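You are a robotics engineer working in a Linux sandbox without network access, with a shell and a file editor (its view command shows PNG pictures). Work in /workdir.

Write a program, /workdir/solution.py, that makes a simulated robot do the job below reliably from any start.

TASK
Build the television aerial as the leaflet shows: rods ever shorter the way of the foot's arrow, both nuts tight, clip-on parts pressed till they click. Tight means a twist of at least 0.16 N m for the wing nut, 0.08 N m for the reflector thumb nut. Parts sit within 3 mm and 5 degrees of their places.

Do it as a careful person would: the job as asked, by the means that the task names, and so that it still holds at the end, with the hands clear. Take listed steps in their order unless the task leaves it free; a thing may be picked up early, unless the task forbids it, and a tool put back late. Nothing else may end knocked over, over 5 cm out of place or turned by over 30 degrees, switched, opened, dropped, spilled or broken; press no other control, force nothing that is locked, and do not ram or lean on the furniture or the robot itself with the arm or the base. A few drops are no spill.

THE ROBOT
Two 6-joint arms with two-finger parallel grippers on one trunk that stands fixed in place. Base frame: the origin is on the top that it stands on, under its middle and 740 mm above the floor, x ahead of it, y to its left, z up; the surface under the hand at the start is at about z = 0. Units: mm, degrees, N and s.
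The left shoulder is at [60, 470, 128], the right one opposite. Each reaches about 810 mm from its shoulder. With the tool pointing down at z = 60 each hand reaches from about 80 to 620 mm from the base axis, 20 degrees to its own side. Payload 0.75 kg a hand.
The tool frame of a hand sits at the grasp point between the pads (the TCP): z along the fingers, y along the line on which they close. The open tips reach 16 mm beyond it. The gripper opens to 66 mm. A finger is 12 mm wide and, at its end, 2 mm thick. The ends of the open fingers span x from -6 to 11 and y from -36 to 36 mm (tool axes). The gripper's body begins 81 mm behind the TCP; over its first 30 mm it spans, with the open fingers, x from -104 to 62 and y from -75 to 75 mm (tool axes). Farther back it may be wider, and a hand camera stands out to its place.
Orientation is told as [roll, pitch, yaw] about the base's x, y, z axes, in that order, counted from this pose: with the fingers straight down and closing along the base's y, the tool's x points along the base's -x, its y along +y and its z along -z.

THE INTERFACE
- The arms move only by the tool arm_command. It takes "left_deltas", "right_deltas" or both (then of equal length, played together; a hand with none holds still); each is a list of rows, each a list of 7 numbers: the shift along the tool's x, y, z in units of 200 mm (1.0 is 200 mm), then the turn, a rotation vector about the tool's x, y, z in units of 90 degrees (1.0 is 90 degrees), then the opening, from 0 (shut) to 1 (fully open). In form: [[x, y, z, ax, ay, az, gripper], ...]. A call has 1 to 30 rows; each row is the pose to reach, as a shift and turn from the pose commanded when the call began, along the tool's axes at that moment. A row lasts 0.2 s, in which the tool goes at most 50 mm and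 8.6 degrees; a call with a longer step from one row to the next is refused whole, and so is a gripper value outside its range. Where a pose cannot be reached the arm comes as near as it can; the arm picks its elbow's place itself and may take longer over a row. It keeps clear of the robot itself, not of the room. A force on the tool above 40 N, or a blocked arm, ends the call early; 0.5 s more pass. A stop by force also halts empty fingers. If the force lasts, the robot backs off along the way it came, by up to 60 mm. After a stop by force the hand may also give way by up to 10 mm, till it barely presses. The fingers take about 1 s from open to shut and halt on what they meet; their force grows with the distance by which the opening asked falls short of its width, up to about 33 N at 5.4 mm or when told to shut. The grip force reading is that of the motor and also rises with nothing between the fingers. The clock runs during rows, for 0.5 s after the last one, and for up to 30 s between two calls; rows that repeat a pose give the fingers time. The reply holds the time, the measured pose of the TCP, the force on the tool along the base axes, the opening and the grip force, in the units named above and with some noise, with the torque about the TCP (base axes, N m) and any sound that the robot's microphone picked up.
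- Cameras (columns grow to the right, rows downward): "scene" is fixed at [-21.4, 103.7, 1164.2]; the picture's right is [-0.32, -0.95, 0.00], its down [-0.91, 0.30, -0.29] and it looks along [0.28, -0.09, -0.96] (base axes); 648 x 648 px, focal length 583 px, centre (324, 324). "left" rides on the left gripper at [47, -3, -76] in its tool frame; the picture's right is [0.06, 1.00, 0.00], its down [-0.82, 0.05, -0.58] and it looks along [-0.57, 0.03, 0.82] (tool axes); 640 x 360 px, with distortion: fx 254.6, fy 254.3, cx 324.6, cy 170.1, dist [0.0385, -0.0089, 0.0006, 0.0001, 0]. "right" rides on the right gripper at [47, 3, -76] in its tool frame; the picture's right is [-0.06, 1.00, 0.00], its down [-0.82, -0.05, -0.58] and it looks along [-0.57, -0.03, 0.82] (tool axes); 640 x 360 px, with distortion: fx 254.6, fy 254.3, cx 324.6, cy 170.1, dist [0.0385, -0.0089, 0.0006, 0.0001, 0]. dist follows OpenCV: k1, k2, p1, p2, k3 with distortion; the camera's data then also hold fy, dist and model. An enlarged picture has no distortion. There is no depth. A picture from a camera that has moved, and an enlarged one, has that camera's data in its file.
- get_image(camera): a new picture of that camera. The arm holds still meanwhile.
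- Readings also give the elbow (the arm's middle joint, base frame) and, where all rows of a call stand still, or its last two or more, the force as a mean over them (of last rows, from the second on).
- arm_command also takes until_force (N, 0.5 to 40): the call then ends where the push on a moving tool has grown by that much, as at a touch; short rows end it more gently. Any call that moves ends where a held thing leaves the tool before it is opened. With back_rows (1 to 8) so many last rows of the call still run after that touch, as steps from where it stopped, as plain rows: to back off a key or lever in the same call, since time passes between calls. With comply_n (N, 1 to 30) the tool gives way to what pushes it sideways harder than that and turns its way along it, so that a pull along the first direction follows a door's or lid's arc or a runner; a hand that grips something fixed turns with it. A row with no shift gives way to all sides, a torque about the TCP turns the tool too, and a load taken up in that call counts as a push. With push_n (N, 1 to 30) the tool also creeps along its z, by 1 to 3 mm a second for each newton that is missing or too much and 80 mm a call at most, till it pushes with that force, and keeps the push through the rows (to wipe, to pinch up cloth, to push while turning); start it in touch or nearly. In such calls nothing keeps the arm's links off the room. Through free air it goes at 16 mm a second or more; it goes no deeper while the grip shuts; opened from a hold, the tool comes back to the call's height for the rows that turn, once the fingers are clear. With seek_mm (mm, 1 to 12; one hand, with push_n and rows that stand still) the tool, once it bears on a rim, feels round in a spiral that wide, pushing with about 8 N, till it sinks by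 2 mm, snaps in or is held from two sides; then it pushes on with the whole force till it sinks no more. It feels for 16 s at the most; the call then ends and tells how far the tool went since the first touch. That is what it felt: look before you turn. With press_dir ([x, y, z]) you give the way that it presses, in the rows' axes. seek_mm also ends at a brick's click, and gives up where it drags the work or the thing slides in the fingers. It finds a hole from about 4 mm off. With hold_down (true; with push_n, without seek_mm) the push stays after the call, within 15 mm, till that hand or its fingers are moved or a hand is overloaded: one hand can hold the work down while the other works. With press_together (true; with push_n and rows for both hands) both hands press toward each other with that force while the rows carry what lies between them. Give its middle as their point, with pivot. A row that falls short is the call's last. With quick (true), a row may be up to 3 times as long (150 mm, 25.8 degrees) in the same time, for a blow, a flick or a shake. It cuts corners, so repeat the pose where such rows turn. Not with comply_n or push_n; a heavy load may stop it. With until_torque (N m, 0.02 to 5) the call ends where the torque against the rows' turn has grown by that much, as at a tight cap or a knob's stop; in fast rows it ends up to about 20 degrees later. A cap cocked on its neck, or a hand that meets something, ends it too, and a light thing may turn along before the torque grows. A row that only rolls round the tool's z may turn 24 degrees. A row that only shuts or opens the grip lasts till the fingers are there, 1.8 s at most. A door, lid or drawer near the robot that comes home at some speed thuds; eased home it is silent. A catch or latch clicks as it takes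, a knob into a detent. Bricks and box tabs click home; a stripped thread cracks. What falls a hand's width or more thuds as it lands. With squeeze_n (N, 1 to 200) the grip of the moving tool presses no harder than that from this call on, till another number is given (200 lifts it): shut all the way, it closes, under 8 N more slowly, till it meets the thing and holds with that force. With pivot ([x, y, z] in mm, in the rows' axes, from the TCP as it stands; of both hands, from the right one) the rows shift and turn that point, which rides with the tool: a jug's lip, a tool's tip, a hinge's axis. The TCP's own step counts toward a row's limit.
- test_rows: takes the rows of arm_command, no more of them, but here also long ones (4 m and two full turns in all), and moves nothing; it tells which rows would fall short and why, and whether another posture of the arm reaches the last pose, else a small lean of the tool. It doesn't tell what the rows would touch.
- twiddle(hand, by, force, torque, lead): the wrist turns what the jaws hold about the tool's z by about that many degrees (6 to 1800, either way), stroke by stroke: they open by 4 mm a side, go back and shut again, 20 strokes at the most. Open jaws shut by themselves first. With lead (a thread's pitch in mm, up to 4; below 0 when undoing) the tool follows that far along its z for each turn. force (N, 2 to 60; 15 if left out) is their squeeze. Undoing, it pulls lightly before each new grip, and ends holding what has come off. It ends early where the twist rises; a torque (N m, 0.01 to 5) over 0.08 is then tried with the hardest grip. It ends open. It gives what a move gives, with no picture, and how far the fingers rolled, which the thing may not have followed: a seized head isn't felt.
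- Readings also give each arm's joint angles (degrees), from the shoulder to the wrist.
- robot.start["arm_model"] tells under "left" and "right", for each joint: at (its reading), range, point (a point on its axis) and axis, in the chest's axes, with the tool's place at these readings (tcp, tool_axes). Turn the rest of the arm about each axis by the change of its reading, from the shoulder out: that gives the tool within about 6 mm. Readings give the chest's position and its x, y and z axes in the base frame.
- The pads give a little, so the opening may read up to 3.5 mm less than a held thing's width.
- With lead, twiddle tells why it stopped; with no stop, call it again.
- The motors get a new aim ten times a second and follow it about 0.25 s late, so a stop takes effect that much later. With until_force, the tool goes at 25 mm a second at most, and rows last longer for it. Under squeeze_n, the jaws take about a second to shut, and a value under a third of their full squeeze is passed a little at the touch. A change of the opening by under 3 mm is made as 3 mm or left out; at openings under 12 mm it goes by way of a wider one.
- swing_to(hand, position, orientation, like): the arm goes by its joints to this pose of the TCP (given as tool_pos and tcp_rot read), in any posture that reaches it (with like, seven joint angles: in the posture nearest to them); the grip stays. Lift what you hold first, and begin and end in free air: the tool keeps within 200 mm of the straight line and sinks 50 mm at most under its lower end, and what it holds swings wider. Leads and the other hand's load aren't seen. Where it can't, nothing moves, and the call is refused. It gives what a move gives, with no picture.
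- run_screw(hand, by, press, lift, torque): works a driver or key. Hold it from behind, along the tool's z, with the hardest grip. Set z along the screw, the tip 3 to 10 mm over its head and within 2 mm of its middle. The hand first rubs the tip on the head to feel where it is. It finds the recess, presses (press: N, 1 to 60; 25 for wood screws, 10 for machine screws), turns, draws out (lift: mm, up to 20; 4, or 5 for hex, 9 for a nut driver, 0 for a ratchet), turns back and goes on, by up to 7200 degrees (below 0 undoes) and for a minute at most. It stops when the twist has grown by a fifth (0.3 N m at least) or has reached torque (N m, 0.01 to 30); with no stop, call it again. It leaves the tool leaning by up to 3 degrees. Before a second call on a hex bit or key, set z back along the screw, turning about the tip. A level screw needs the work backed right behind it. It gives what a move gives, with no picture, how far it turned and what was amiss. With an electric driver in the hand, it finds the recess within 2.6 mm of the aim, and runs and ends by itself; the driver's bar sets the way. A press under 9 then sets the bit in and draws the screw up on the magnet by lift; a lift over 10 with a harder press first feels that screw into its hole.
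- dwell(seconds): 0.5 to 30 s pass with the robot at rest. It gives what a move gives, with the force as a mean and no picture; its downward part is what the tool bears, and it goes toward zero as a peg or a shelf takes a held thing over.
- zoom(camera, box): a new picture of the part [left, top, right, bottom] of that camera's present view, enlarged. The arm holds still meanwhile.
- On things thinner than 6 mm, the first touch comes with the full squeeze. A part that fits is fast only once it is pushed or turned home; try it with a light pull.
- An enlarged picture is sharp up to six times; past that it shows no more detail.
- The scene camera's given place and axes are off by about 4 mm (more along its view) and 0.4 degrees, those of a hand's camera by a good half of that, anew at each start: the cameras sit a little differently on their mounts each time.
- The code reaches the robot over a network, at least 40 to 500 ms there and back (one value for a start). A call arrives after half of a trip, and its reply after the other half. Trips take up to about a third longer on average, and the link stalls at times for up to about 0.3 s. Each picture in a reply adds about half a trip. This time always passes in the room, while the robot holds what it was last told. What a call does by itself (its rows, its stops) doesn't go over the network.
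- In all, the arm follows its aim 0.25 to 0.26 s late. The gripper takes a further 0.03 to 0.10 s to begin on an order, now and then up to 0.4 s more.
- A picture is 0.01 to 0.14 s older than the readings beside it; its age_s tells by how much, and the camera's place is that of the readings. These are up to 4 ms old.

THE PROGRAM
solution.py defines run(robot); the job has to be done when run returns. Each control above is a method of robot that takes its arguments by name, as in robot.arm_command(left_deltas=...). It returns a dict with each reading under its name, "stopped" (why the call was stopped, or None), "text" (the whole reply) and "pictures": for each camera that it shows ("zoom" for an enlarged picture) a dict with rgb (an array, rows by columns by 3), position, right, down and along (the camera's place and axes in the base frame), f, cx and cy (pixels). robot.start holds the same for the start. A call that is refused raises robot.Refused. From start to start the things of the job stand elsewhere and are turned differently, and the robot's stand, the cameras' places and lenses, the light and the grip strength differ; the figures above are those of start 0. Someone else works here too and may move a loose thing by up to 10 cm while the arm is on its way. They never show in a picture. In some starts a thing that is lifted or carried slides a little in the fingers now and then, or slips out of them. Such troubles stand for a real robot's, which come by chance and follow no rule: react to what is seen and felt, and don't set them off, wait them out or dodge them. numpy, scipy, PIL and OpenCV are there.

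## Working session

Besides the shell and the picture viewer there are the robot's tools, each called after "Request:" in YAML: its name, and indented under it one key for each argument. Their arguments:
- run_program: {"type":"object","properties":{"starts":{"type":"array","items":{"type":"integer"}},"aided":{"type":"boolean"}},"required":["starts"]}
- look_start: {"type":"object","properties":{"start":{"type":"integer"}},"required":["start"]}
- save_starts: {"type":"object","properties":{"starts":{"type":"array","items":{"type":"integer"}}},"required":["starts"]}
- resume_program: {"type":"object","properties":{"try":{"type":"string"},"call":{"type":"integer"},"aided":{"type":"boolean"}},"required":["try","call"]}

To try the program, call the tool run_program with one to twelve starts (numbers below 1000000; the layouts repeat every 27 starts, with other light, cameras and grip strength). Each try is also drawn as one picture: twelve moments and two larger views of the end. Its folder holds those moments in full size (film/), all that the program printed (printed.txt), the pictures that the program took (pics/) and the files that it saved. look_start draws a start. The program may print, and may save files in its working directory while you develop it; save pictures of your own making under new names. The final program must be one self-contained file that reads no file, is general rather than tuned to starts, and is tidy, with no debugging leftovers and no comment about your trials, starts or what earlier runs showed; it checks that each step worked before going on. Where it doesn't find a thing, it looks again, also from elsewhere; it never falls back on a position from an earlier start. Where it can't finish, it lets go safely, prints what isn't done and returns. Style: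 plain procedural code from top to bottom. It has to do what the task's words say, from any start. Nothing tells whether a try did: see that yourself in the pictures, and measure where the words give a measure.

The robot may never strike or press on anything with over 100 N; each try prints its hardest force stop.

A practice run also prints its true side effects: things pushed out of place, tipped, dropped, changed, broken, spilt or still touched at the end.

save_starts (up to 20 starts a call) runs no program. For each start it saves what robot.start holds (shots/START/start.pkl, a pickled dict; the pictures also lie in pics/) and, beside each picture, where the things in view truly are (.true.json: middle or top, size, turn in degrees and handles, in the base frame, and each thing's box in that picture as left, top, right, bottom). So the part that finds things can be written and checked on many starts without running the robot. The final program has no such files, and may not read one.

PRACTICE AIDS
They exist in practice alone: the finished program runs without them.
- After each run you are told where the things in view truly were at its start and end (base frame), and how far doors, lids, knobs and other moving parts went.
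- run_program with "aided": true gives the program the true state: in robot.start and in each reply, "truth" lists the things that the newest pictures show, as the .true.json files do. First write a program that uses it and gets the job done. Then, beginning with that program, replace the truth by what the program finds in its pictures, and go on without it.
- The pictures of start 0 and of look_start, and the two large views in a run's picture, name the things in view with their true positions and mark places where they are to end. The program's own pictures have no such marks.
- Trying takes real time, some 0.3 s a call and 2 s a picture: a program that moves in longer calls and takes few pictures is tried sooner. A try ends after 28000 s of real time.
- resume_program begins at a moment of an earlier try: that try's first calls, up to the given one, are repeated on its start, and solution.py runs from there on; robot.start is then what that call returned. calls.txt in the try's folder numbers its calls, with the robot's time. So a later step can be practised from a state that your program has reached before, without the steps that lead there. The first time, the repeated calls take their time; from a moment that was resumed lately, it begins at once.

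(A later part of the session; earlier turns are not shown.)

```bash
cd /workdir; cat src/89_fasten.py src/90_job.py
```

```text
# ---------------------------------------------------------------- pressing home and screwing down

CLICKING = ("mast", "dipole", "lid", "cap", *RODS)
NUTS = {"wing nut": 0.8, "thumb nut": 0.7}   # the pitch of each one's thread
# For turning a nut or pushing on a part: how high over its place the fingertips start, and how far apart they are.
TOUCHES = {"wing nut": (3.5, 46), "thumb nut": (6.5, 23), "mast": (101, 24), "boom": (4, 56), "dipole": (12, 4),
           "lid": (8, 26), "cap": (23, 4), **{colour: (18, 4) for colour in RODS}}


def bearing(hand, newtons):
    """What to add to the joints' command so that the fingertips bear straight down with that force."""
    poses = pose_for(hand, ARM[hand]["q"] + np.vstack([np.zeros(6), np.eye(6)]))
    heights = poses[:, 2] @ np.r_[PAD, 1]
    return newtons * (heights[0] - heights[1:]) * np.degrees(np.degrees(0.001)) / STIFFNESS


def clicks_due(name):
    """How many clicks are still to come in this step: its part's own, and one for each part that has popped off."""
    return (name in CLICKING) + RIG["heard"].count("pop") - RIG["heard"].count("snap")


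def press(hand, name):
    """Bears down ever harder till there is a click, and eases off to a light touch, lest the part be pulled off again."""
    arm, due = ARM[hand], clicks_due(name)
    touching = command_for(hand, arm["q"], np.tanh(30 * bearing(hand, 1)))
    for newtons in range(6, 31, 4):
        if clicks_due(name) >= due > 0:
            play(hand, [touching + bearing(hand, newtons + rise) for rise in (-2, 0, 0)])
    arm["goal"] = arm["q"]
    play(hand, list(np.linspace(arm["sent"], touching, 4)[1:]))


def swivelled(hand, q, degrees, point):
    """The posture with the hand rolled clockwise, in which the wrist keeps a point of the tool where it is at q."""
    rolled = q + np.eye(6)[5] * SIDE[hand] * degrees
    at = pose_for(hand, np.vstack([q, rolled, rolled + np.eye(6)[3:5]]))[:, :3] @ np.r_[point, 1]
    rolled[3:5] += np.linalg.lstsq((at[2:] - at[1]).T, at[0] - at[1])[0]
    return rolled


def swivel(hand, degrees, point):
    """Rolls the hand about a point between its pads; shoulder and elbow stay as they are."""
    arm = ARM[hand]
    postures = [swivelled(hand, arm["goal"], angle, point) for angle in np.linspace(0, degrees, int(abs(degrees) / 16) + 2)[1:]]
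    ahead, arm["goal"] = arm["sent"] - arm["goal"], postures[-1]
    play(hand, [q + ahead for q in postures], quick=True)


def touching_poses(name, stroke):
    """Hands and poses of the tool over a fitted part's place from which it can roll through the stroke, the best first."""
    height, opening = TOUCHES[name]
    place, obstacles, any_way = place_of(name), standing(name) + fixtures(), name in ROUND or opening < 10
    wings = np.degrees(rotvec(inv(place) @ WORLD[name]["T"])[2]) if name in NUTS else 90
    yaws = range(0, 360, 15) if any_way else wings + np.array([0, 180, -12, 12, 168, 192])
    leans = [(0, 0), *itertools.product(range(4, 25 if any_way else 9, 4), range(0, 360, 30))]
    holds = np.array([pose(height * EZ, rot(rot(EZ, azimuth) @ EX, lean) @ rot(EZ, yaw) @ FINGERS_DOWN) @ pose(-PAD)
                      for lean, azimuth in leans for yaw in yaws])
    rolls = pose(PAD) @ joint_turn(2, np.linspace(0, stroke, 7)) @ pose(-PAD)
    strokes = holds[:, None] @ rolls
    slant = np.degrees(np.arccos(-holds[:, 2, 2])) + 100 * np.abs(strokes[:, :, 2, 1]).max(1)
    options = []
    for hand in HANDS:
        qs = joints_for(hand, place @ strokes)
        room = np.minimum(joint_room(qs).min(1), joint_room(joints_for(hand, drawn_back(place @ holds))))
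        for i in np.flatnonzero((room > 0.5) & (np.abs(qs[:, -1, 5] - qs[:, 0, 5]) < stroke + 30)):
            options.append((slant[i] + np.maximum(12 - room[i], 0) + np.linalg.norm(pad_point(hand) - place[:3, 3]) / 15, hand, i))
    for _, hand, i in sorted(options):
        if all(hand_fits(hand, place @ T, opening, obstacles, 1.0, 3) for T in strokes[i, [0, 6, 3, 1, 5, 2, 4]]):
            yield hand, holds[i]


def reach_part(name, stroke):
    """Brings a hand's fingertips round a nut or over a part, while the other hand watches. Gives that hand, or None."""
    height, opening = TOUCHES[name]
    for hand, hold in itertools.islice(touching_poses(name, stroke), 8):
        set_fingers(hand, min(max(opening, 23), ARM[hand]["opening"]))
        if try_travel(hand, drawn_back(place_of(name) @ hold), 100):
            aim, tool = apply(place_of(name), height * EZ), place_of(name) @ hold
            set_fingers(hand, max(opening, 23))
            ARM[hand]["among"] = opening
            coming = finger_bodies(tool, FULL_WIDTH) + [body_at(tool, TURNING_PALM)]
            station(OTHER[hand], aim, [WORLD[name], WORLD[STEPS[name][0]]], coming)
            observe(close_views(aim), search=4)
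            set_fingers(hand, opening)
            settle(hand, place_of(name) @ hold, (2, 2, 1.5) if name in NUTS else (1.3, 1.3, 3))
            return hand
    return None


def seat_height(name):
    return WORLD[name]["seat"][2, 3] - STEPS[name][1][2]


def turn_nut(name, degrees, stroke, pace, squeeze, firm):
    """Turns a nut stroke by stroke, by so many degrees or till the twist is firm in two grips running.

    Gives the twist in N m that it has borne twice at the end."""
    hand, point, angle, twists = reach_part(name, stroke), PAD - 4 * EZ, 0, [0, 0]
    if hand is None:
        raise Trouble(f"no hand can turn the {name}")
    arm, body, opening = ARM[hand], WORLD[name], TOUCHES[name][1]
    while degrees > 0 and min(twists[-2:]) < firm:
        if angle == stroke or twists[-1] >= firm:
            set_fingers(hand, opening, squeeze_n=200)
        if angle == stroke:
            swivel(hand, -stroke, point)
            angle = 0
        if arm["opening"] > 0:
            if np.abs(settle(hand, pose_for(hand, arm["goal"]), (2.5, 2.5, 1.7))).max() > 2.8:
                break
            set_fingers(hand, 0, squeeze_n=squeeze)
        if not 8 < arm["width"] < 19:
            break
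        step = min(pace if twists[-1] < firm else 12, stroke - angle)
        swivel(hand, step, point)
        angle, degrees = angle + step, degrees - step
        twists.append(-arm["torque"] @ arm["T"][:3, 2])
        height = max(seat_height(name) - NUTS[name] * step / 360, 0)
        body["seat"] = pose(STEPS[name][1] + height * EZ, body["seat"][:3, :3] @ rot(EZ, -step))
    let_go(hand, opening)
    return sorted(twists[-6:])[-2]


def best_start(name, views, starts, mm, degrees):
    """Fits a part that is on the aerial from each of these poses on, and gives the one that the views bear out best."""
    body, results = WORLD[name], []
    for start in starts:
        body["T"] = start
        fit(views, [body], [body], [tie(None, body, mm, degrees)], WORLD.values(), rounds=(10, 6, 4), most=120)
        results.append((body["matched"] * min(body["seen"] / 60, 1), body["T"]))
    return max(results, key=lambda result: result[0])[1]


def measure_seat(name, astray):
    """Measures how a part that has been put on stands to its place; one that may be astray is sought further round it."""
    body, parent = WORLD[name], WORLD[STEPS[name][0]]
    views = close_views(apply(place_of(name), STEPS[name][3] * EZ))
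    body["T"] = parent["T"] @ body["seat"]
    observe(views, name, search=4)
    seated, yaws = parent["T"] @ pose(STEPS[name][1], body["seat"][:3, :3]), range(0, 180, 15) if name == "wing nut" else [0]
    starts = [seated @ pose(height * EZ, rot(EZ, yaw)) for yaw in yaws for height in (0, 2.5, 5)]
    body["T"] = best_start(name, views, starts, 1.2, (2, 2, 8))
    if astray and body["matched"] < 0.7:
        dice, tilt = np.random.default_rng(0), min(12, 400 / body["shape"]["radius"])
        starts = [body["T"]] + [seated @ pose(dice.uniform(0, STEPS[name][3] + 2) * EZ) @ small_pose(
            dice.normal(size=6) * [3, 3, 0, tilt, tilt, 60 if name == "wing nut" else tilt]) for _ in range(60)]
        body["T"] = best_start(name, views, starts, 6, 15)
    body["seat"] = inv(parent["T"]) @ body["T"]
    observe(views, name)
    body["seat"] = inv(parent["T"]) @ body["T"]
    return inv(place_of(name)) @ like_before(name, body["T"], place_of(name))


def check_seat(name, highest):
    """Gives how high a part sits over its place. If that is too high, or it is askew or gone, it counts as loose again."""
    body, seat = WORLD[name], WORLD[name]["seat"]
    for second_look in (False, True):
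        if second_look:
            body["seat"] = seat
            take_stock()
            for hand in HANDS:
                station(hand, apply(place_of(name), STEPS[name][3] * EZ), [body, WORLD[STEPS[name][0]]])
        error = measure_seat(name, second_look)
        askew = np.degrees(np.linalg.norm(rotvec(error)[:2 if STEPS[name][2] < 180 else 3]))
        if body["matched"] > 0.55 and np.hypot(*error[:2, 3]) < 2.4 and error[2, 3] < highest and askew < 4 + 50 / body["shape"]["radius"]:
            return error[2, 3]
    FITTED.remove(name)
    if body["matched"] <= 0.55:
        WORLD[name] = body_at(laid_down(body["T"], body["shape"], middle(body) + EZ), body["shape"])
    raise Trouble(f"the {name} does not sit in its place")


def tighten(name):
    """The thumb nut is run down in long, light strokes that lean past the reflector, and then made tight in short ones."""
    entry, height = STEPS[name][3], seat_height(name)
    if name == "wing nut":
        tight = turn_nut(name, 3600, 180, 45, 200, 0.36) > 0.3
    else:
        if height > 0.7:
            turn_nut(name, 360 * (height + 0.3) / NUTS[name], 80, 80, 12, np.inf)
            height = check_seat(name, entry + 1)
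        tight = height < 1.0 and turn_nut(name, 600, 24, 12, 200, 0.2) > 0.14
    if check_seat(name, entry + 1) > 1.0 or not tight:
        raise Trouble(f"the {name} is not tight")


def press_home(name):
    """While a click is due, pushes from above on the step's part, and then on those that may have popped off."""
    for part in [name, name] + FITTED[-2::-1] * ("pop" in RIG["heard"]):
        if clicks_due(name) > 0 and part in TOUCHES and part not in NUTS and (hand := reach_part(part, 0)):
            move(hand, shifted(pose_for(hand, ARM[hand]["goal"]), -8 * EZ), 1.5, free=False)
            press(hand, name)
            let_go(hand, TOUCHES[part][1])
            set_fingers(hand, max(TOUCHES[part][1], 23))
    if name in CLICKING and RIG["heard"].rfind("snap") <= RIG["heard"].rfind("pop"):
        FITTED.remove(name)
        raise Trouble(f"the {name} does not click")


def fit_part(name):
    stop = fetch(name, True)
    hand, entry = stop["hold"]["hand"], STEPS[name][3]
    turn = round(np.degrees(rotvec(inv(place_of(name)) @ stop["T"])[2]) / 30) * 30
    bring_to_place(hand, turn)
    lower_into_place(hand, turn, entry - 0.75 if name in NUTS else 4.0)
    if name in CLICKING and name not in SOFT:
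        press(hand, name)
    height = offset(name, turn)[2, 3] if name in NUTS else 0
    FITTED.append(name)
    WORLD[name].update(seat=pose(STEPS[name][1] + height * EZ, rot(EZ, turn if name in ("boom", "wing nut") else 0)), group="aerial")
    let_go(hand, stop["opening"])
    check_seat(name, entry + 1 if name in NUTS else 4.0 if name in CLICKING else 2.0)


# ---------------------------------------------------------------- the job

SETBACKS = (Trouble, ArithmeticError, LookupError, ValueError)


def attempt(what, step, *arguments):
    """Tells whether the step has worked; if not, prints why."""
    try:
        step(*arguments)
    except (*SETBACKS, RIG["robot"].Refused) as trouble:
        print(f"{what}: {trouble}")
        return False
    return True


def set_down_here(hand):
    """The last resort: lowers what is held till it stands on something, and lets go."""
    arm = ARM[hand]
    if arm["held"]:
        body = WORLD[arm["held"]]
        things = standing() + fixtures()
        drops = np.arange(0, lowest(body), 2.0)
        drop = next((mm for mm in drops if clearance([body_at(shifted(body["T"], -mm * EZ), body["shape"])], things, 1) < 1), lowest(body))
        attempt("setting down", farthest_move, hand, -drop * EZ, 3.0)
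        let_go(hand, arm["width"] + 10)


def empty_hands():
    for hand in HANDS:
        if not any(attempt("putting back", empty_hand, hand) for _ in range(3)):
            attempt("letting go", set_down_here, hand)


def do_step(name, tries):
    if tries:
        take_stock()
    else:
        RIG["heard"] = ""
    if name not in FITTED:
        for other in shut_in_by(name) if tries < 3 else ():
            put_aside(other)
        fit_part(name)
    if name in NUTS:
        tighten(name)
    press_home(name)


def build():
    """Goes through the leaflet's steps, each till it has worked. Gives the parts that are not done."""
    to_do = list(STEPS)
    while to_do:
        for tries in range(8):
            if attempt(to_do[0], do_step, to_do[0], tries):
                break
            empty_hands()
        else:
            break
        to_do.pop(0)
    return to_do


def prepare():
    survey()
    for name in missing():
        if name not in WORLD:
            search(name)
    WORLD["foot"]["group"] = "aerial"


def run(robot):
    connect(robot)
    to_do = build() if attempt("survey", prepare) else list(STEPS)
    for hand in HANDS:
        attempt("going to rest", rest, hand)
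    print("Not done: " + ", ".join(to_do) if to_do else "The aerial is built.")
```

```bash
cd /workdir; cat tools/mock.py; cat exp/harness.py
```

```text
"""mock.py N[:seed] ...: kinematic run of the whole job on a surveyed world (seed: scatter some parts)"""
import sys, os, glob, json, pickle, time
os.environ["OMP_NUM_THREADS"]="1"
DIMS=json.load(open('/workdir/dims.json'))
def P(n,v): return DIMS.get(n,v)
os.makedirs('/tmp/mock',exist_ok=True); os.chdir('/tmp/mock')
for f in sorted(glob.glob('/workdir/src/*.py')): exec(compile(open(f).read(),f,'exec'))
class Fake:
    Refused=KeyError
    def __init__(s): s.start=pickle.load(open('/workdir/shots/1/start.pkl','rb'))
HITS={}
def play(hand, commands, **o):
    a=ARM[hand]; who=sys._getframe(2).f_code.co_name; DEV['n']+=1+len(commands)//30
    if who in('follow','swivel'):
        qs=sys._getframe(2).f_locals['postures']; path=[a['q']]
        for q in qs: path+=list(joint_line(hand,path[-1],q,12))
        top=[f.name for f in __import__('traceback').extract_stack()]
        for q in path[1::1 if who=='follow' else 3]:
            mine=arm_at(hand,q); things={n:b for n,b in WORLD.items() if n!=a['held']}
            things.update({f'fix{i}':b for i,b in enumerate(fixtures()) if b['shape'] is not ARM_BASE}); things.update({f'other{i}':b for i,b in enumerate(others_arm(hand))})
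            close=a['among'] and ('turn_nut' in top or 'lower_into_place' in top or 'put_down' in top or 'pick_up' in top)
            if clearance(mine[:5] if close else mine,list(things.values()),0)<-1.5:
                for n,b in things.items():
                    c=clearance(mine[:5] if close else mine,[b],0)
                    if c<-1.7 and not('turn_nut' in top and 'nut' in n):
                        k=(hand,a['held'],n,[t for t in top if t in('pick_up','put_down','let_go','station','face','turn_nut','lower_into_place','bring_to_place','rest')][-1:][0]); HITS[k]=min(HITS.get(k,0),round(float(c),1))
        a['q']=a['goal']
    a['sent']=commands[-1]
    a['width']=a['opening'] or (14 if 'turn_nut' in [f.name for f in __import__('traceback').extract_stack()] else a['hold']['width']-1.5)
    update_pose(hand)
    if who=='press': RIG['heard']='snap'
    if who=='swivel': a['torque']=-a['T'][:3,2]*(0.5 if seat_height(FITTED[-1])<0.01 and a['opening']==0 else 0)
def observe(views,loose=None,search=0):
    for b in WORLD.values(): b.update(matched=1,seen=0)
def hand_view(camera,aim=None,size=None): DEV['n']+=1; return dict(camera=camera)
def recognise(views,name,spots,known,reach=10,also=()): return dict(score=1,T=also[0])
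def best_twin(views,body,known): return body['T']
def guard_allows(hand,T,back): return clearance(finger_bodies(T,30)+[body_at(T,PALM)],robot_stands(),15)>=15
def regain_command(hand): ARM[hand]['known']=True
def take_stock():
    for h in HANDS: rest(h)
def nut_seat(name,views): return WORLD[name]['T']
def survey():
    for h in HANDS: ARM[h].update(q=REST.copy(),goal=REST.copy(),sent=command_for(h,REST)); update_pose(h)
_o,_r=observe,recognise
exec(compile(open('/workdir/exp/harness.py').read(),'harness','exec'))
observe,recognise=_o,_r
def checkpoint(l): pass
def offset(name,turn): return _offset(name,turn)
settle=_settle
def scatter(seed):
    dice=np.random.default_rng(seed); by=WORLD['board']['T'][1,3]
    for name in dice.choice(list(STEPS),4,replace=False):
        rests=[r for r,_ in LOOKS[name][2]]; 
        for _ in range(300):
            R=rot(EZ,dice.uniform(0,360))@(rests[0] if dice.random()<.6 or name=='reflector' else rests[dice.integers(len(rests))])
            at=np.array([dice.uniform(130,490),dice.uniform(-480,480)+by-30,0]) if dice.random()<.5 else middle(WORLD[name])+dice.uniform(-100,100,3)*[1,1,0]
            T=pose(at-R@SHAPES[name]['centre'],R); T[2,3]+=support_height(at[None])[0]-lowest(body_at(T,SHAPES[name]))
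            if clearance([body_at(shifted(T,.8*EZ),SHAPES[name])],standing(name)+fixtures(),1)>0 and clearance([body_at(T,SHAPES[name])],standing(name,'board','tray')+fixtures(),3)>2.9 and at[0]<505:
                WORLD[name]['T']=T; log('scattered',name,middle(WORLD[name]),R[2]); break
def load_world(n):
    WORLD.clear(); FITTED[:]=['foot']; HITS.clear(); connect(Fake())
    for v in SHUNNED.values(): v.clear()
    cks=sorted(f for f in glob.glob('/workdir/runs/0*/ck_survey.pkl') if int(f.split('start')[1].split('/')[0])%27==n and int(f.split('/')[-2][:3])>=22)
    if cks:
        d=pickle.load(open(cks[-1],'rb')); W={k:v['T'] for k,v in d['world'].items()}; A={h:{k:d['arm'][h][k] for k in('model','mount')} for h in HANDS}
    else: W,A,_,_=pickle.load(open(f'/workdir/worlds/world{n}.pkl','rb'))
    for k,T in W.items(): WORLD[k]=body_at(T,SHAPES[k])
    for h in HANDS: ARM[h].update(A[h])
    for k in STEPS:
        if k in WORLD and k in ('cap','thumb nut','wing nut','clamp','lid','balun'): WORLD[k]['T']=laid_down(WORLD[k]['T'],SHAPES[k],middle(WORLD[k])+EZ)
if __name__=='__main__':
  for arg in sys.argv[1:]:
    n,*seed=map(int,arg.split(':')); LOG=open(f'log{arg}.txt','w',buffering=1); DEV.clear(); DEV.update(n=0,most=3); t=time.time()
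    print('---',arg,flush=True); load_world(n)
    if seed and seed[0]: scatter(seed[0])
    elif seed: WORLD['boom']['T']=WORLD['boom']['T']@pose(-7.5*EZ,rot(EX,180))@pose(7.5*EZ)
    try:
        survey(); WORLD['foot']['group']='aerial'; build()
        for h in HANDS: rest(h)
    except KeyboardInterrupt: print('given up after',FITTED[-1])
    text=open(f'log{arg}.txt').read()
    print(f"calls {DEV['n']} cpu {time.time()-t:.0f} picks {text.count('> pick_up')} aside {[l.split()[3] for l in text.splitlines() if '> put_aside' in l]} nowhere {[l.split()[2] for l in text.splitlines() if 'NOWHERE' in l]} explored {text.count('< explored_route [')} hits {HITS}",flush=True)


# ================= development harness (not part of the final program)
import pickle, time, traceback, os, json, sys, functools
np.set_printoptions(precision=2, suppress=True, linewidth=200)
DEV = {"n": 0, "pic": 0}
LOG = open("log.txt", "w", buffering=1)
def log(*a): print(f"[{DEV['n']}]", *a, file=LOG)
class Proxy:
    def __init__(s, robot): s.r = robot; s.start = robot.start; s.Refused = robot.Refused
    def __getattr__(s, name):
        def call(**k):
            DEV["n"] += 1
            r = getattr(s.r, name)(**k)
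            if name not in ("zoom", "get_image"):
                extra = {a: b for a, b in r.items() if not a.startswith(("left_", "right_", "chest", "left joints", "right joints", "every")) and a not in ("text", "pictures", "clock", "truth") and b}
                if extra: log("   !", name, str(extra)[:90 if name == "test_rows" else 600])
                DEV["text"] = r["text"]
            return r
        return call
def checkpoint(label):
    world = {k: {a: b for a, b in v.items() if a != "shape"} for k, v in WORLD.items()}
    pickle.dump(dict(n=DEV["n"], world=world, arm=ARM, scene=SCENE, light=LIGHT, rejected=REJECTED, fitted=FITTED), open(f"ck_{label}.pkl".replace(" ", "_"), "wb"))
    log("checkpoint", label)
def restore(path, robot):
    d = pickle.load(open(path, "rb")); RIG["robot"] = robot
    WORLD.clear(); WORLD.update({k: dict(v, shape=SHAPES[k]) for k, v in d["world"].items()})
    for h in HANDS: ARM[h].clear(); ARM[h].update({"among": None, "hold": None, **d["arm"][h]})
    SCENE.update(d["scene"]); LIGHT.update(d["light"]); REJECTED[:] = d["rejected"]; FITTED[:] = d["fitted"]; DEV["n"] = d["n"]
def drawn(view, bodies):
    im = (255 * (np.clip(view["image"][..., ::-1], 0, 255) / 255.) ** 0.7).astype(np.uint8).copy()
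    for b in bodies:
        if shows(view, b):
            for u, v in np.round(outline(view, b, list(WORLD.values()), 1200)[1]).astype(int): im[v, u] = (255, 0, 255)
    return im
def brief(v):
    if isinstance(v, np.ndarray) and v.shape == (4, 4): return f"T{v[:3,3].round(1)}"
    if isinstance(v, dict) and "last" in v: return f"leg({brief(v['from'])} -> {brief(v['to'])} last {v['last']})"
    if isinstance(v, dict) and "opening" in v:
        T = v["T"] @ v["hold"]["T"]
        return f"{v['hold']['hand']} w{v['hold']['width']}/{v['opening']:.0f} at {v['T'][:3,3].round()} lean {np.degrees(np.arccos(-T[2,2])):.0f} up {v['T'][2,2]:.1f} out {v['out'][2]:.0f} q{joint_room(joints_for(v['hold']['hand'], T)):.0f}"
    if isinstance(v, dict): return "{..}"
    if isinstance(v, (list, tuple)) and len(v) and isinstance(v[0], (dict, np.ndarray)): return f"[{len(v)}]"
    return str(np.round(v, 2) if isinstance(v, (float, np.ndarray)) else v)
def traced(name):
    f = globals()[name]
    def g(*a, **k):
        log(">", name, *map(brief, a), *(f"{x}={brief(y)}" for x, y in k.items()))
        try: r = f(*a, **k)
        except Trouble as e: log("<", name, "TROUBLE", e); raise
        if r is not None: log("<", name, brief(r))
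        return r
    globals()[name] = g
_observe = observe
def observe(views, loose=None, search=0.0):
    for b in WORLD.values(): b["seen"] = 0
    old = {k: b["T"] for k, b in WORLD.items()}; tools = {h: ARM[h]["T"] for h in HANDS}; grips = {h: ARM[h].get("grip") for h in HANDS}
    _observe(views, loose, search)
    hands = sorted({v["camera"]["hand"] for v in views})
    log("  observe", " ".join(f"{h} d{ARM[h]['T'][:3,3]-tools[h][:3,3]}/{gap(tools[h],ARM[h]['T'])[1]:.1f}" for h in hands),
        " ".join(f"{k}:{b['matched']:.2f}x{b['seen']}" for k, b in WORLD.items() if b["seen"]),
        f"moved {middle(WORLD[loose])-apply(old[loose],SHAPES[loose]['centre'])}/{gap(old[loose],WORLD[loose]['T'])[1]:.1f}" if loose else "")
    for h in hands:
        if ARM[h]["held"]:
            n = ARM[h]["held"]; e = ARM[h]["grip"] @ ARM[h]["hold"]["T"]
            log("     grip", apply(e, PAD) - PAD, np.degrees(rotvec(e)), "width", ARM[h]["width"])
    ims = [cv2.resize(drawn(v, WORLD.values()), (640, 358)) for v in views][:4]
    ims += [ims[0] * 0] * (len(ims) % 2)
    cv2.imwrite(f"o{DEV['n']:04d}.jpg", np.vstack([np.hstack(ims[i:i + 2]) for i in range(0, len(ims), 2)]))
_settle = settle
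def settle(hand, T, within, free=True):
    n = DEV["n"]; r = _settle(hand, T, within, free)
    if DEV["n"] > n: log("  settle", DEV["n"] - n, "calls, miss", r, f"{gap(T, ARM[hand]['T'])[1]:.1f} bias", ARM[hand]["bias"], "F", ARM[hand]["force"])
    return r
_recognise = recognise
def recognise(views, name, *a, **k):
    r = _recognise(views, name, *a, **k)
    if r and k.get("also"): log("  recognise", name, {x: round(float(r[x]), 2) for x in ("score", "edges", "colour", "shown", "seen")}, "off", np.round(gap(r["T"], k["also"][0]), 1))
    return r
_offset = offset
def offset(name, turn):
    r = _offset(name, turn); log("  offset", name, r[:3, 3], np.degrees(rotvec(r))); return r
def finish():
    checkpoint("end")
    log("cpu", round(time.process_time())); print("calls", DEV["n"], "cpu", round(time.process_time()))
for _n in "inspect search plan pick_up put_down put_aside take_stock let_go lower_into_place press turn_nut reach_part do_step explored_route".split(): traced(_n)
_travel_to_any = travel_to_any
def travel_to_any(hand, poses):
    r = _travel_to_any(hand, poses)
    if not r: log("  NOWHERE", sys._getframe(1).f_code.co_name, hand)
    return r
_measure_seat = measure_seat
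def measure_seat(name, astray):
    r = _measure_seat(name, astray); log("  SEAT", name, astray, r[:3, 3], np.degrees(rotvec(r)), f"{WORLD[name]['matched']:.2f}"); return r
_follow_aerial = follow_aerial
def follow_aerial(view):
    T = WORLD["foot"]["T"]; _follow_aerial(view); log("  AERIAL moved", np.round(gap(T, WORLD["foot"]["T"]), 1), f"{WORLD['foot']['matched']:.2f}")
_play = play
def play(hand, commands, **options):
    _play(hand, commands, **options)
    who = sys._getframe(1).f_code.co_name; a = ARM[hand]
    if who == "press": log("    press F", a["force"], "z", pad_point(hand).round(1), "w", a["width"])
    if who == "swivel" and a["opening"] == 0: DEV.setdefault("tw", []).append(f"{-a['torque'] @ a['T'][:3, 2]:.2f}"); DEV["w"] = a["width"]
    if who == "swivel" and a["opening"] > 0 and len(DEV.get("tw", [])) > 17: log("    twist", *DEV.pop("tw"), "pad", pad_point(hand).round(1), DEV["w"])
_let_go = let_go
def let_go(hand, opening):
    if DEV.get("tw"): log("    twist", *DEV.pop("tw"), "pad", pad_point(hand).round(1))
    _let_go(hand, opening)
def attempt(what, step, *arguments):
    try:
        step(*arguments)
    except Exception as trouble:
        log("FAILED", what, trouble); print(f"[{DEV['n']}] {what}: {trouble}")
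        if not isinstance(trouble, Trouble): traceback.print_exc(limit=-2); traceback.print_exc(file=LOG)
        DEV["fails"] = DEV.get("fails", 0) + 1; checkpoint(f"fail{DEV['fails']}")
        if DEV["fails"] > DEV.get("most", 9): raise KeyboardInterrupt
        return False
    if step in (do_step, prepare): checkpoint(what); DEV.setdefault("done", []).append(what)
    if what == DEV.get("last"): raise KeyboardInterrupt
    return True
_run = run
def run(robot):
    global connect, prepare, do_step
    if os.path.exists("/workdir/resume.txt"):
        connect = lambda robot: restore(open("/workdir/resume.txt").read().strip(), robot)
        prepare = lambda: None
        step = do_step
        do_step = lambda name, tries: None if name in FITTED and not (name in NUTS and name == FITTED[-1] and (tries or DEV.get("retighten"))) else step(name, tries)
    try: _run(Proxy(robot))
    except KeyboardInterrupt: print("given up after", FITTED[-1])
    finish()
```

```bash
cd /workdir; cat src/20_parts.py src/50_arm.py
```

```text
# ---------------------------------------------------------------- the kit (x: the way of the arrow, z: up)

RODS = {"red": (200, -55), "orange": (188, 44), "yellow": (176, 84),
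        "green": (164, 124), "blue": (152, 164), "white": (140, 202)}  # length, place on the boom
STUD_AT, DIPOLE_AT = -170, -120


def channel(x, width, leg, web, colour, gap=None):
    """An upturned U that straddles the boom; z = 0 is where it lies on the boom."""
    inner, outer = (gap or P('ch_in', 15.6)) / 2, width / 2
    return [block(x, width, (0, web), colour)] + mirrored(lambda s: [prism(
        [(s * inner, 0), (s * outer, 0), (s * outer, -leg), (s * (inner + P('ch_cw', 1.5)), -leg),
         (s * inner, P('ch_ch', 1.5) - leg)], 0, *span(x), colour)])


def walls(x, y, wall, z, colour):
    return mirrored(lambda s: [block(sorted((s * x / 2, s * (x / 2 - wall))), y, z, colour),
                               block(x - 2 * wall, sorted((s * y / 2, s * (y / 2 - wall))), z, colour)])


def rod_pieces(colour):
    half, height = RODS[colour][0] / 2, P('rod_z', 7.5)
    return channel(14, P('rod_w', 21.6), P('rod_leg', 12.0), P('rod_top', 13.0), colour) + [
        tube((0, -half, height), (0, half, height), P('rod_d', 5.0), "metal", sides=12)]


def foot_pieces():
    top, outer, inner = P('foot_t', 10.0), P('sock_o', 30.6), P('sock_i', 22.6)
    arrow = [(P('ar0', 50.0), -4), (P('ar1', 80.0), -4), (P('ar1', 80.0), -P('ar2', 11.0)), (P('ar3', 100.0), 0),
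             (P('ar1', 80.0), P('ar2', 11.0)), (P('ar1', 80.0), 4), (P('ar0', 50.0), 4)]
    across = P('sock_c', 26.6)
    return [block(240, 110, (0, top), "dark"), mark([(x, y, top) for x, y in arrow], EZ)] + mirrored(
        lambda s: [block(sorted((s * inner / 2, s * outer / 2)), across, (top, 40), "black"),
                   block(across, sorted((s * inner / 2, s * outer / 2)), (top, 40), "black")])


def mast_pieces():
    low, seat, rim = P('mast_low', 92.0), P('mast_seat', 96.0), P('mast_rim', 102.0)
    width, inner = P('mast_w', 21.6), P('mast_in', 15.6)
    return [block(20, 20, (0, low), "metal"), block(64, width, (low, seat), "black"),
            post(0, seat, 119, P('bolt_d', 4.6), "metal", sides=12), post(0, 119, 121, 4, "metal", sides=12)] + mirrored(
        lambda s: [block(64, sorted((s * inner / 2, s * width / 2)), (seat, rim), "black")])


def boom_pieces():
    pegs = [P('p0', -120.0), P('p1', -55.0), P('p2', 44.0), P('p3', 84.0), P('p4', 124.0), P('p5', 164.0), P('p6', 202.0)]
    return [block(420, 15, (-15, 0), "metal"), hole(0, 0, P('boom_hole', 6.0)), hole(0, -15, P('boom_hole', 6.0), -1),
            post(P('stud', -170.0), 0, P('stud_h', 9.5), P('stud_d', 3.6), "metal", sides=10)] + [
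        post(x, 0, P('peg_h', 2.2), P('peg_d', 3.6), "metal", sides=10) for x in pegs]


def clamp_pieces():
    web = P('cl_web', 3.0)
    return channel(30, P('cl_w', 21.6), P('cl_leg', 8.0), web, "metal") + [
        hole(0, web, P('cl_hole', 6.0)), hole(0, 0, P('cl_hole', 6.0), -1)]


def wing_nut_pieces():
    wing = [(P('w0x', 6.0), P('w0z', 2.0)), (P('w1x', 17.0), P('w1z', 9.0)), (P('w2x', 18.0), P('w2z', 17.0)),
            (P('w3x', 11.0), P('w3z', 17.0)), (P('w4x', 5.0), P('w4z', 9.0))]
    hub = P('hub_h', 9.0)
    return [post(0, 0, hub, P('hub_d', 13.6), "metal"), hole(0, hub, P('w_hole', 5.4)), hole(0, 0, P('w_hole', 5.4), -1)] + mirrored(
        lambda s: [prism([(s * x, z) for x, z in wing], 1, *span(P('wing_t', 3.0)), "metal")])


def reflector_pieces():
    back, web, width = P('rf_back', -40.0), P('rf_web', 3.0), P('rf_w', 21.6)
    bars = (P('rf_z0', 15.0), P('rf_z1', 48.0), P('rf_z2', 80.0))
    x = P('rf_x', -34.0)
    return channel((back, P('rf_front', 10.0)), width, P('rf_leg', 11.0), web, "black") + [
        block((P('rf_p0', -40.0), P('rf_p1', -28.0)), P('rf_pw', 14.0), (web, P('rf_top', 89.0)), "black"),
        hole(0, web, P('rf_hole', 4.8))] + [
        tube((x, -125, z), (x, 125, z), P('rf_d', 6.0), "metal", sides=12) for z in bars]


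def thumb_nut_pieces():
    collar = P('th_c', 4.0)
    return [post(0, 0, collar, P('th_cd', 11.0), "brass"), post(0, collar, P('th_h', 14.0), P('th_d', 15.7), "brass"),
            hole(0, P('th_h', 14.0), P('th_hole', 4.4)), hole(0, 0, P('th_hole', 4.4), -1)]


def dipole_pieces():
    floor, rim, z, x, reach = P('dp_floor', 6.0), P('dp_rim', 24.0), P('dp_z', 11.0), P('dp_x', 11.0), P('dp_r', 102.0)
    bend = [(x * np.cos(a), reach + x * np.sin(a), z) for a in np.radians([0, 45, 90, 135, 180])]
    path = [(x, 22, z)] + bend + [(-x, 22, z)]
    loop = mirrored(lambda s: [tube(np.multiply(p, (1, s, 1)), np.multiply(q, (1, s, 1)), P('dp_d', 6.0), "metal", sides=10,
                                    caps=False) for p, q in zip(path, path[1:])])
    return (channel(P('dp_l', 30.0), P('dp_w', 21.6), P('dp_leg', 12.0), P('dp_web', 3.0), "black")
            + [block(38, 44, (P('dp_web', 3.0), floor), "black")] + walls(38, 44, P('dp_wall', 3.0), (floor, rim), "black") + loop)


def balun_pieces():
    board, nut, neck = P('bl_t', 1.6), P('bl_hex', 12.0), P('bl_neck', 27.0)
    hexagon = [(P('bl_hd', 6.4) * np.cos(a), P('bl_hd', 6.4) * np.sin(a)) for a in np.radians(np.arange(6) * 60)]
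    return [block(P('bl_x', 31.0), P('bl_y', 37.0), (0, board), "board"), prism(hexagon, 2, board, nut, "mixed"),
            post(0, nut, neck, P('bl_d', 9.4), "brass"), post(0, neck, P('bl_top', 31.0), P('bl_d', 9.4), "brass", end=P('bl_e', 4.0))] + mirrored(
        lambda s: [block(P('bl_cx', 12.0), sorted((s * P('bl_c0', 9.5), s * P('bl_c1', 15.0))), (board, P('bl_cz', 5.6)), "mixed")])


def lid_pieces():
    top, skirt = P('ld_top', 3.0), P('ld_skirt', 7.0)
    x, y = P('ld_x', 43.0), P('ld_y', 49.0)
    return [block(x, y, (0, top), "grey"), hole(0, top, P('ld_hole', 10.4)), hole(0, 0, P('ld_hole', 10.4), -1)] + walls(
        x, y, 2, (-skirt, 0), "grey")


def cap_pieces():
    d, h = P('cap_d', 16.0), P('cap_h', 15.0)
    return [post(0, 0, h, d, "red"), post(0, h, P('cap_top', 17.0), d, "red", end=P('cap_e', 11.3)), hole(0, 0, P('cap_hole', 10.0), -1)]


def finger_pieces(s, sections):
    """One finger, with y = 0 at its pad, from its cross-sections (z, x from, x to, y from, y to)."""
    rings = [[(x0, s * y0, z), (x1, s * y0, z), (x1, s * y1, z), (x0, s * y1, z)] for z, x0, x1, y0, y1 in sections]
    return [loft(a, b, "black") for a, b in zip(rings, rings[1:])]


FINGER_AS_SEEN = [(16, -1.4, 8.7, -0.4, 0.2), (-30, -14.9, 18.2, 2.7, 19.7), (-50, -29, 30, 5.5, 26), (-81, -25, 25, 7, 27)]
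FINGER_HULL = [(16.3, -2, 9.3, -0.2, 1.2), (-50, -29.5, 30.5, 3, 27), (-81, -27, 27, 4, 28)]


def board_pieces():
    top, w = P('rest_top', 20.0), P('rest_w', 14.0)
    rests = [((P('rk0', 240.0), P('rk1', 445.0)), P('rky', 45.0)), ((P('dr0', -338.0), P('dr1', -302.0)), P('dry', 20.0)),
             ((P('rr0', -423.0), P('rr1', -367.0)), P('dry', 20.0))]
    x, y, a, b, c, h = P('mh_x', -255.0), P('mh_y', -112.0), P('mh_a', 11.0), P('mh_b', 17.0), P('mh_c', 9.0), P('mh_h', 18.0)
    holder = mirrored(lambda s: [block(sorted((x + s * a, x + s * b)), (y - c, y + c), (8, h), "wood"),
                                 block((x - c, x + c), sorted((y + s * a, y + s * b)), (8, h), "wood")])
    return [block(P('bd_x', 900.0), P('bd_y', 340.0), (0, 8), "mat")] + holder + [
        block(along, (at - w / 2, at + w / 2), (8, top), "wood") for along, at in rests]


def leaflet_pieces():
    """The card on its stand; it faces -y."""
    return [prism([(0, 6), (153, 260), (153, 0), (0, 0)], 0, -210, 210, "white")]


def tray_pieces():
    return [block(P('tr_x', 170.0), P('tr_y', 340.0), (0, 8), "mat")]


PIECES = {"board": board_pieces, "tray": tray_pieces, "leaflet": leaflet_pieces, "foot": foot_pieces, "mast": mast_pieces,
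          "boom": boom_pieces, "clamp": clamp_pieces,
          "wing nut": wing_nut_pieces, "reflector": reflector_pieces, "thumb nut": thumb_nut_pieces,
          "dipole": dipole_pieces, "balun": balun_pieces, "lid": lid_pieces, "cap": cap_pieces}
SHAPES = {name: make_shape(pieces(), 2.0 if name in ("board", "tray", "leaflet") else 0.7) for name, pieces in PIECES.items()}
SHAPES.update({colour: make_shape(rod_pieces(colour)) for colour in RODS})

# The leaflet's steps in order. For each part: what it goes on, its place there, the turn after which it fits again,
# and how far over its place it first meets what it goes on.
STEPS = {"mast": ("foot", (0, 0, 14), 180, 26), "boom": ("mast", (0, 0, 111), 360, 25),
         "clamp": ("boom", (0, 0, 0), 180, 10), "wing nut": ("boom", (0, 0, 3), 30, 7),
         "reflector": ("boom", (STUD_AT, 0, 0), 360, 12), "thumb nut": ("boom", (STUD_AT, 0, 3.7), 30, 5.6),
         "dipole": ("boom", (DIPOLE_AT, 0, 0), 180, 12), "balun": ("dipole", (0, 0, 7), 180, 17),
         "lid": ("dipole", (0, 0, 25), 180, 13), "cap": ("dipole", (0, 0, 27), 30, 11),
         **{colour: ("boom", (x, 0, 0), 180, 12) for colour, (_, x) in RODS.items()}}
ROUND = ("thumb nut", "cap")
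SOFT = {"cap": 4}   # parts that give in a grip, and how hard they may be squeezed


# ---------------------------------------------------------------- moving the arms
# Poses are true ones in the room; joint angles are as the motors read them.

RIG = {"heard": ""}
FULL_WIDTH = 66.0
PAD = np.array([3.0, 0.0, 16.0])   # the middle of the fingers' ends, in the tool's frame
REST = np.array([-8.0, -42.0, 122.0, 0.0, 95.0, 0.0])
STIFFNESS = np.array([43.0, 265.0, 227.0, 10.0, 37.0, 10.4])  # N m per radian
MODEL_SPREAD = np.array([3.0] * 6 + [0.5] * 3 + [12, 12, 2, 0.2, 0.2, 0.4] + [2, 2, 2, 0.3, 0.3, 0.3])


class Trouble(Exception):
    """A step has not worked."""


def small_pose(six):
    return pose(six[:3], cv2.Rodrigues(np.radians(six[3:]))[0])


def joint_errors(model, q):
    """What the joints truly stand at beyond their readings: a fixed part, and a droop under the arm's weight."""
    upper, fore = np.sin(np.radians(q[..., 1] + 11)), np.sin(np.radians(q[..., 1] + q[..., 2]))
    tool, none = np.sin(np.radians(q[..., 1] + q[..., 2] + q[..., 4])), np.zeros_like(upper)
    droop = [none, model[6] * (0.6 * upper + 0.4 * fore), model[7] * fore, none, model[8] * tool, none]
    return model[:6] + np.stack(droop, -1)


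def modelled_pose(hand, q, model):
    return small_pose(model[9:15]) @ links(hand, q + joint_errors(model, q))[-1] @ small_pose(model[15:])


def pose_for(hand, q):
    return ARM[hand]["trim"] @ modelled_pose(hand, q, ARM[hand]["model"])


def joints_for(hand, T):
    model = ARM[hand]["model"]
    q = posture(hand, inv(ARM[hand]["trim"] @ small_pose(model[9:15])) @ T @ inv(small_pose(model[15:])))
    return q - joint_errors(model, q - joint_errors(model, q))


def update_pose(hand):
    arm = ARM[hand]
    arm["T"] = pose_for(hand, arm["q"])
    if arm["held"]:
        WORLD[arm["held"]]["T"] = arm["T"] @ arm["grip"]


def take_readings(reply):
    RIG["heard"] += str(reply.get("heard", ""))
    for hand, arm in ARM.items():
        arm["q"] = posture(hand, tool_pose(reply[hand + "_tool_pos"], reply[hand + "_tcp_rot"]))
        arm["width"] = reply[hand + "_grip_width"]
        arm["force"] = np.array(reply.get(hand + "_mean force", reply[hand + "_wrist_force"]))
        arm["torque"] = np.array(reply[hand + "_ft_torque"])
        update_pose(hand)
    return reply


def connect(robot):
    RIG["robot"] = robot
    for hand, arm in ARM.items():
        arm.update(model=np.zeros(len(MODEL_SPREAD)), trim=np.eye(4), held=None, hold=None, among=None, opening=FULL_WIDTH, known=False,
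                   bias=np.zeros(6), samples=[])
    take_readings(robot.start)
    for hand, arm in ARM.items():
        lose_command(hand)
        arm["mount"] = inv(arm["T"]) @ camera_pose(robot.start["pictures"][hand])
    RIG["arms at start"] = arm_bodies("left") + arm_bodies("right") + fixtures()


def command_for(hand, q, way=0):
    """The command at which the joints come to rest at q, after turning this way (-1, 0 or 1 each) against friction."""
    reach = np.sin(np.radians(q[1] + 11))
    sag, sticking = np.array([0, 0.58 + 0.9 * reach, 0.37, 0, 0.05, 0]), np.array([0.17, 0.46 + 0.58 * reach, 0.37, 0.16, 0.16, 0.17])
    return q - sag - ARM[hand]["bias"] + sticking * way


def lose_command(hand):
    """After a stop or a feeling move, the arm's command is only known to be near where the arm stands."""
    arm = ARM[hand]
    arm.update(goal=arm["q"], sent=command_for(hand, arm["q"]), known=False)


def row_for(start, T, opening):
    step = inv(start) @ T
    return [*(step[:3, 3] / 200), *(rotvec(step) / (np.pi / 2)), opening / FULL_WIDTH]


def play(hand, commands, **options):
    """Sends joint commands as rows of tool poses, with rows in between where a step is too long."""
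    arm = ARM[hand]
    while len(commands):
        start, rows = links(hand, arm["sent"])[-1], []
        q, T = arm["sent"], start
        while len(commands) and len(rows) < 30 and gap(start, T)[1] < 150:
            mm, degrees = gap(T, links(hand, commands[0])[-1])
            only_roll = np.allclose(q[:5], commands[0][:5])
            parts = int(max(mm / 40, degrees / (22 if only_roll or options.get("quick") else 7.5))) + 1
            q = q + (commands[0] - q) / parts
            commands = commands[1:] if parts == 1 else commands
            T = links(hand, q)[-1]
            rows.append(row_for(start, T, arm["opening"]))
        reply = take_readings(RIG["robot"].arm_command(**{hand + "_deltas": rows}, **options))
        arm["sent"] = q
        if reply["stopped"]:
            lose_command(hand)
            raise Trouble(f"the {hand} arm was stopped: {reply['stopped']}")


def leading(hand, postures):
    """Commands that take the joints through the postures, each a little ahead by what friction holds back."""
    turned, way, commands = ARM[hand]["q"], np.zeros(6), []
    for q in postures:
        moved = np.abs(q - turned) > (0.06, 0.15, 0.15, 0.1, 0.12, 0.1)
        way, turned = np.where(moved, np.sign(q - turned), way), np.where(moved, q, turned)
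        commands.append(command_for(hand, q, way))
    return commands


def follow(hand, postures, free=True):
    """Goes through the postures and eases off at the end, so that the joints do not creep on."""
    arm, commands = ARM[hand], leading(hand, postures)
    arm["goal"] = postures[-1]
    play(hand, commands + commands[-1:] * 2 + [command_for(hand, postures[-1])])
    miss = arm["q"] - postures[-1]
    if free and arm["known"]:
        arm["bias"] = arm["bias"] + 0.1 * np.clip(miss, -0.4, 0.4)
    elif free:
        arm["sent"] = arm["sent"] + 0.6 * np.clip(miss, -1.5, 1.5)


def line_postures(hand, start, end, pace):
    mm, degrees = gap(start, end)
    count = int(max(mm, 4 * degrees) / pace) + 1
    return list(joints_for(hand, np.array([between(start, end, (i + 1) / count) for i in range(count)])))


def move(hand, T, pace=8.0, free=True):
    """Goes to T in a straight line, at pace mm a row; free tells that nothing is touched there."""
    postures = line_postures(hand, pose_for(hand, ARM[hand]["goal"]), T, pace)
    if joint_room(np.array(postures)).min() < -4:
        raise Trouble(f"the {hand} arm does not reach that far")
    follow(hand, postures, free)


def settle(hand, T, within, free=True):
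    """Goes to T, and again while the fingertips miss it by more than so many mm along the tool's axes."""
    for tries in range(6):
        miss = apply(inv(T) @ ARM[hand]["T"], PAD) - PAD
        if tries == 5 or np.all(np.abs(miss) < within) and gap(T, ARM[hand]["T"])[1] < 2.5:
            return miss
        if tries == 2:
            regain_command(hand)
        move(hand, T, 3.0, free)


def set_fingers(hand, width, **options):
    arm, width = ARM[hand], float(np.clip(width, 0, FULL_WIDTH))
    if width != arm["opening"] or width > arm["width"] + 5:
        arm["opening"] = width
        play(hand, [arm["sent"]] * 2, **options)


def regain_command(hand):
    """Tells the arm anew which pose to hold, since commands that build on each other drift."""
    arm = ARM[hand]
    q = command_for(hand, arm["q"])
    T = links(hand, q)[-1]
    try:
        reply = take_readings(RIG["robot"].swing_to(hand=hand, position=T[:3, 3].tolist(), like=np.insert(q, 2, 0).tolist(),
                                                    orientation=tool_angles(T).tolist()))
    except RIG["robot"].Refused:
        return
    arm.update(goal=arm["q"], sent=q, known=not reply["stopped"])


def guard_allows(hand, T, back):
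    """Near the robot's own body, asks whether the arm would go to T, coming along its fingers from so far back."""
    if clearance(finger_bodies(T, 30) + [body_at(T, PALM)], robot_stands(), 90) >= 90:
        return True
    ends = [command_for(hand, joints_for(hand, T @ pose(-mm * EZ))) for mm in (back, -8)]
    postures = np.vstack([np.linspace(ARM[hand]["sent"], raised(hand, ends[0], 110, -50), 11), ends])
    poses = links(hand, postures)[-1]
    rows = np.array([row_for(poses[0], T, 30) for T in poses[1:]])
    for before, row in zip(rows, rows[1:]):
        row[3:6] = min(row[3:6], row[3:6] - 4 * unit(row[3:6]), key=lambda turn: np.linalg.norm(turn - before[3:6]))
    try:
        short = RIG["robot"].test_rows(**{hand + "_deltas": rows.tolist()}).get(hand + " hand would fall short", "")
    except RIG["robot"].Refused:
        return False
    return "other arm" in short or not any(row in short.split("(")[0] for row in ("11", "12"))


def joint_line(hand, a, b, spacing):
    """Postures from a to b, so close that no part of the hand or its load goes further than spacing."""
    arm = ARM[hand]
    lever = max(110, WORLD[arm["held"]]["shape"]["radius"]) if arm["held"] else 110
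    poses = links(hand, np.linspace(a, b, 5))[-1]
    length = sum(mm + lever * np.radians(degrees) for mm, degrees in map(gap, poses, poses[1:]))
    return np.linspace(a, b, int(length / spacing) + 2)[1:]


def arm_at(hand, q):
    """The fingers, the palm and the two links of the arm in this posture, and then what it holds."""
    arm, T = ARM[hand], pose_for(hand, q)
    load = [body_at(T @ arm["grip"], SHAPES[arm["held"]])] if arm["held"] else []
    return finger_bodies(T, arm["width"]) + [body_at(T, PALM)] + link_bodies(hand, q) + load


def others_arm(hand):
    return arm_at(OTHER[hand], ARM[OTHER[hand]]["q"])


def posture_is_free(hand, q, room):
    """Whether the arm and its load keep so far from all things, and twice as far from the other arm."""
    obstacles, mine = standing() + fixtures(), arm_at(hand, q)
    load = mine[5:]
    return (hand_fits(hand, mine[2]["T"], ARM[hand]["width"], obstacles, room, room)
            and clearance(mine, others_arm(hand), 2 * room) >= 2 * room
            and (not load or lowest(load[0]) >= room and clearance(load, obstacles + mine[3:5], room) >= room))


def route_is_free(hand, route, ends, margin):
    """Whether the arm keeps the margin all the way; near the ends (poses of the tool) less will do."""
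    qs = np.vstack([joint_line(hand, a, b, 14) for a, b in zip(route, route[1:])])
    poses = pose_for(hand, qs)
    for i in np.argsort(np.arange(1, len(qs) + 1) * 0.618 % 1):
        from_end = min(mm + 2 * degrees for mm, degrees in (gap(poses[i], end) for end in ends))
        if from_end > 3 and not posture_is_free(hand, qs[i], min(margin, 0.5 + 0.2 * from_end)):
            return False
    return True


def raised(hand, q, rise, inward):
    """The posture with the wrist higher and nearer to the shoulder, and the tool as level as it was."""
    T = links(hand, q)[-1]
    toward = unit((SHOULDER[hand] - T[:3, 3]) * [1, 1, 0])
    return np.clip(posture(hand, shifted(T, rise * EZ + inward * toward)), JOINT_RANGE[:, 0] + 1, JOINT_RANGE[:, 1] - 1)


def explored_route(hand, start, end, tries):
    """Grows a tree of free moves from either end, till the two can be joined."""
    trees, ends, dice = ([[start]], [[end]]), pose_for(hand, np.array([start, end])), np.random.default_rng(0)
    weights = np.array([1, 1, 1, 0.5, 0.5, 0.35])
    for _ in range(tries):
        aim = start + dice.random(6) * (end - start) + dice.normal(size=6) * 22 / weights
        aim, ways = np.clip(aim, JOINT_RANGE[:, 0] + 1, JOINT_RANGE[:, 1] - 1), []
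        for tree in trees:
            way = min(tree, key=lambda way: np.linalg.norm((aim - way[-1]) * weights))
            step = aim - way[-1]
            q = way[-1] + step * min(1, dice.uniform(5, 35) / np.linalg.norm(step * weights))
            if route_is_free(hand, [way[-1], q], ends, 8):
                tree.append(way + [q])
            ways.append(tree[-1] if tree[-1][-1] is q else way)
        if route_is_free(hand, [ways[0][-1], ways[1][-1]], ends, 8):
            return ways[0] + ways[1][::-1]
    return None


def find_route(hand, start, end, apart, tries):
    """Postures that lead from start to end: by the shortest of some plain detours, or else by exploring."""
    if clearance(arm_at(hand, end), others_arm(hand), apart) < apart or not posture_is_free(hand, end, 0.5):
        return None
    detours = [(0, 0), (50, 0), (100, 30), (160, 70), (60, 100), (220, 140), (140, 200), (120, -70)]
    ups, downs = ([[raised(hand, q, *detour)] if any(detour) else [] for detour in detours] for q in (start, end))
    routes = [[start] + a + b + [end] for a, b in itertools.product(ups, downs)]
    routes += [[start] + a + [np.r_[a[0][:5], end[5]]] + b + [end] for a, b in zip(ups[1:], downs[1:])]
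    routes += [[start] + a + [np.r_[b[0][:5], start[5]]] + b + [end] for a, b in zip(ups[1:], downs[1:])]
    routes.sort(key=lambda route: np.abs(np.diff(route, axis=0))[:, :3].sum())
    ends = pose_for(hand, np.array([start, end]))
    free = (route for margin in (22, 10) for route in routes if route_is_free(hand, route, ends, margin))
    return next(free, None) or explored_route(hand, start, end, tries)


def try_travel(hand, T, tries=0, ask_for_way=True):
    """Takes the hand through free air to T; the other arm makes way if it has to. Tells whether there is a way."""
    arm, other = ARM[hand], OTHER[hand]
    end = joints_for(hand, T)
    if arm["known"] and np.abs(end - arm["goal"]).max() < 0.5:
        return True
    if np.linalg.norm(T[:3, 3] - arm["T"][:3, 3]) > 100:
        arm["trim"] = np.eye(4)
        update_pose(hand)
        end = joints_for(hand, T)
    may_ask = ask_for_way and not ARM[other]["held"] and not ARM[other]["among"] and not resting(other)
    route = may_ask and find_route(hand, arm["goal"], end, 50, 0)
    if not route and may_ask:
        try_travel(other, rest_pose(other), tries, False)
    route = route or find_route(hand, arm["goal"], end, 18, tries)
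    if not route:
        return False
    regain_command(hand)
    postures = []
    for a, b in zip(route, route[1:]):
        shares = np.linspace(0, 1, len(joint_line(hand, a, b, 24 if arm["held"] else 32)) + 3)[1:]
        postures += [a + (b - a) * (0.5 - 0.5 * np.cos(np.pi * t)) for t in shares]
    follow(hand, postures)
    if np.abs(arm["q"] - end).max() > 4:
        lose_command(hand)
        raise Trouble(f"the {hand} arm has not arrived")
    return True


def travel(hand, T):
    if not try_travel(hand, T, 400):
        raise Trouble(f"the {hand} arm has no free way")


def travel_to_any(hand, poses):
    """Takes the hand to the first of the poses to which there is a way, and opens it there. Tells whether there is one."""
    first, again = itertools.tee(itertools.islice((T for T in poses if guard_allows(hand, T, 0)), 6))
    arrived = any(try_travel(hand, T) for T in first) or any(try_travel(hand, T, 150) for T in itertools.islice(again, 2))
    if arrived:
        set_fingers(hand, FULL_WIDTH)
    return arrived


def rest_pose(hand):
    return modelled_pose(hand, REST, ARM[hand]["model"])


def resting(hand):
    return np.abs(ARM[hand]["goal"] - REST).max() < 3


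def rest(hand):
    if not resting(hand):
        travel(hand, rest_pose(hand))
```

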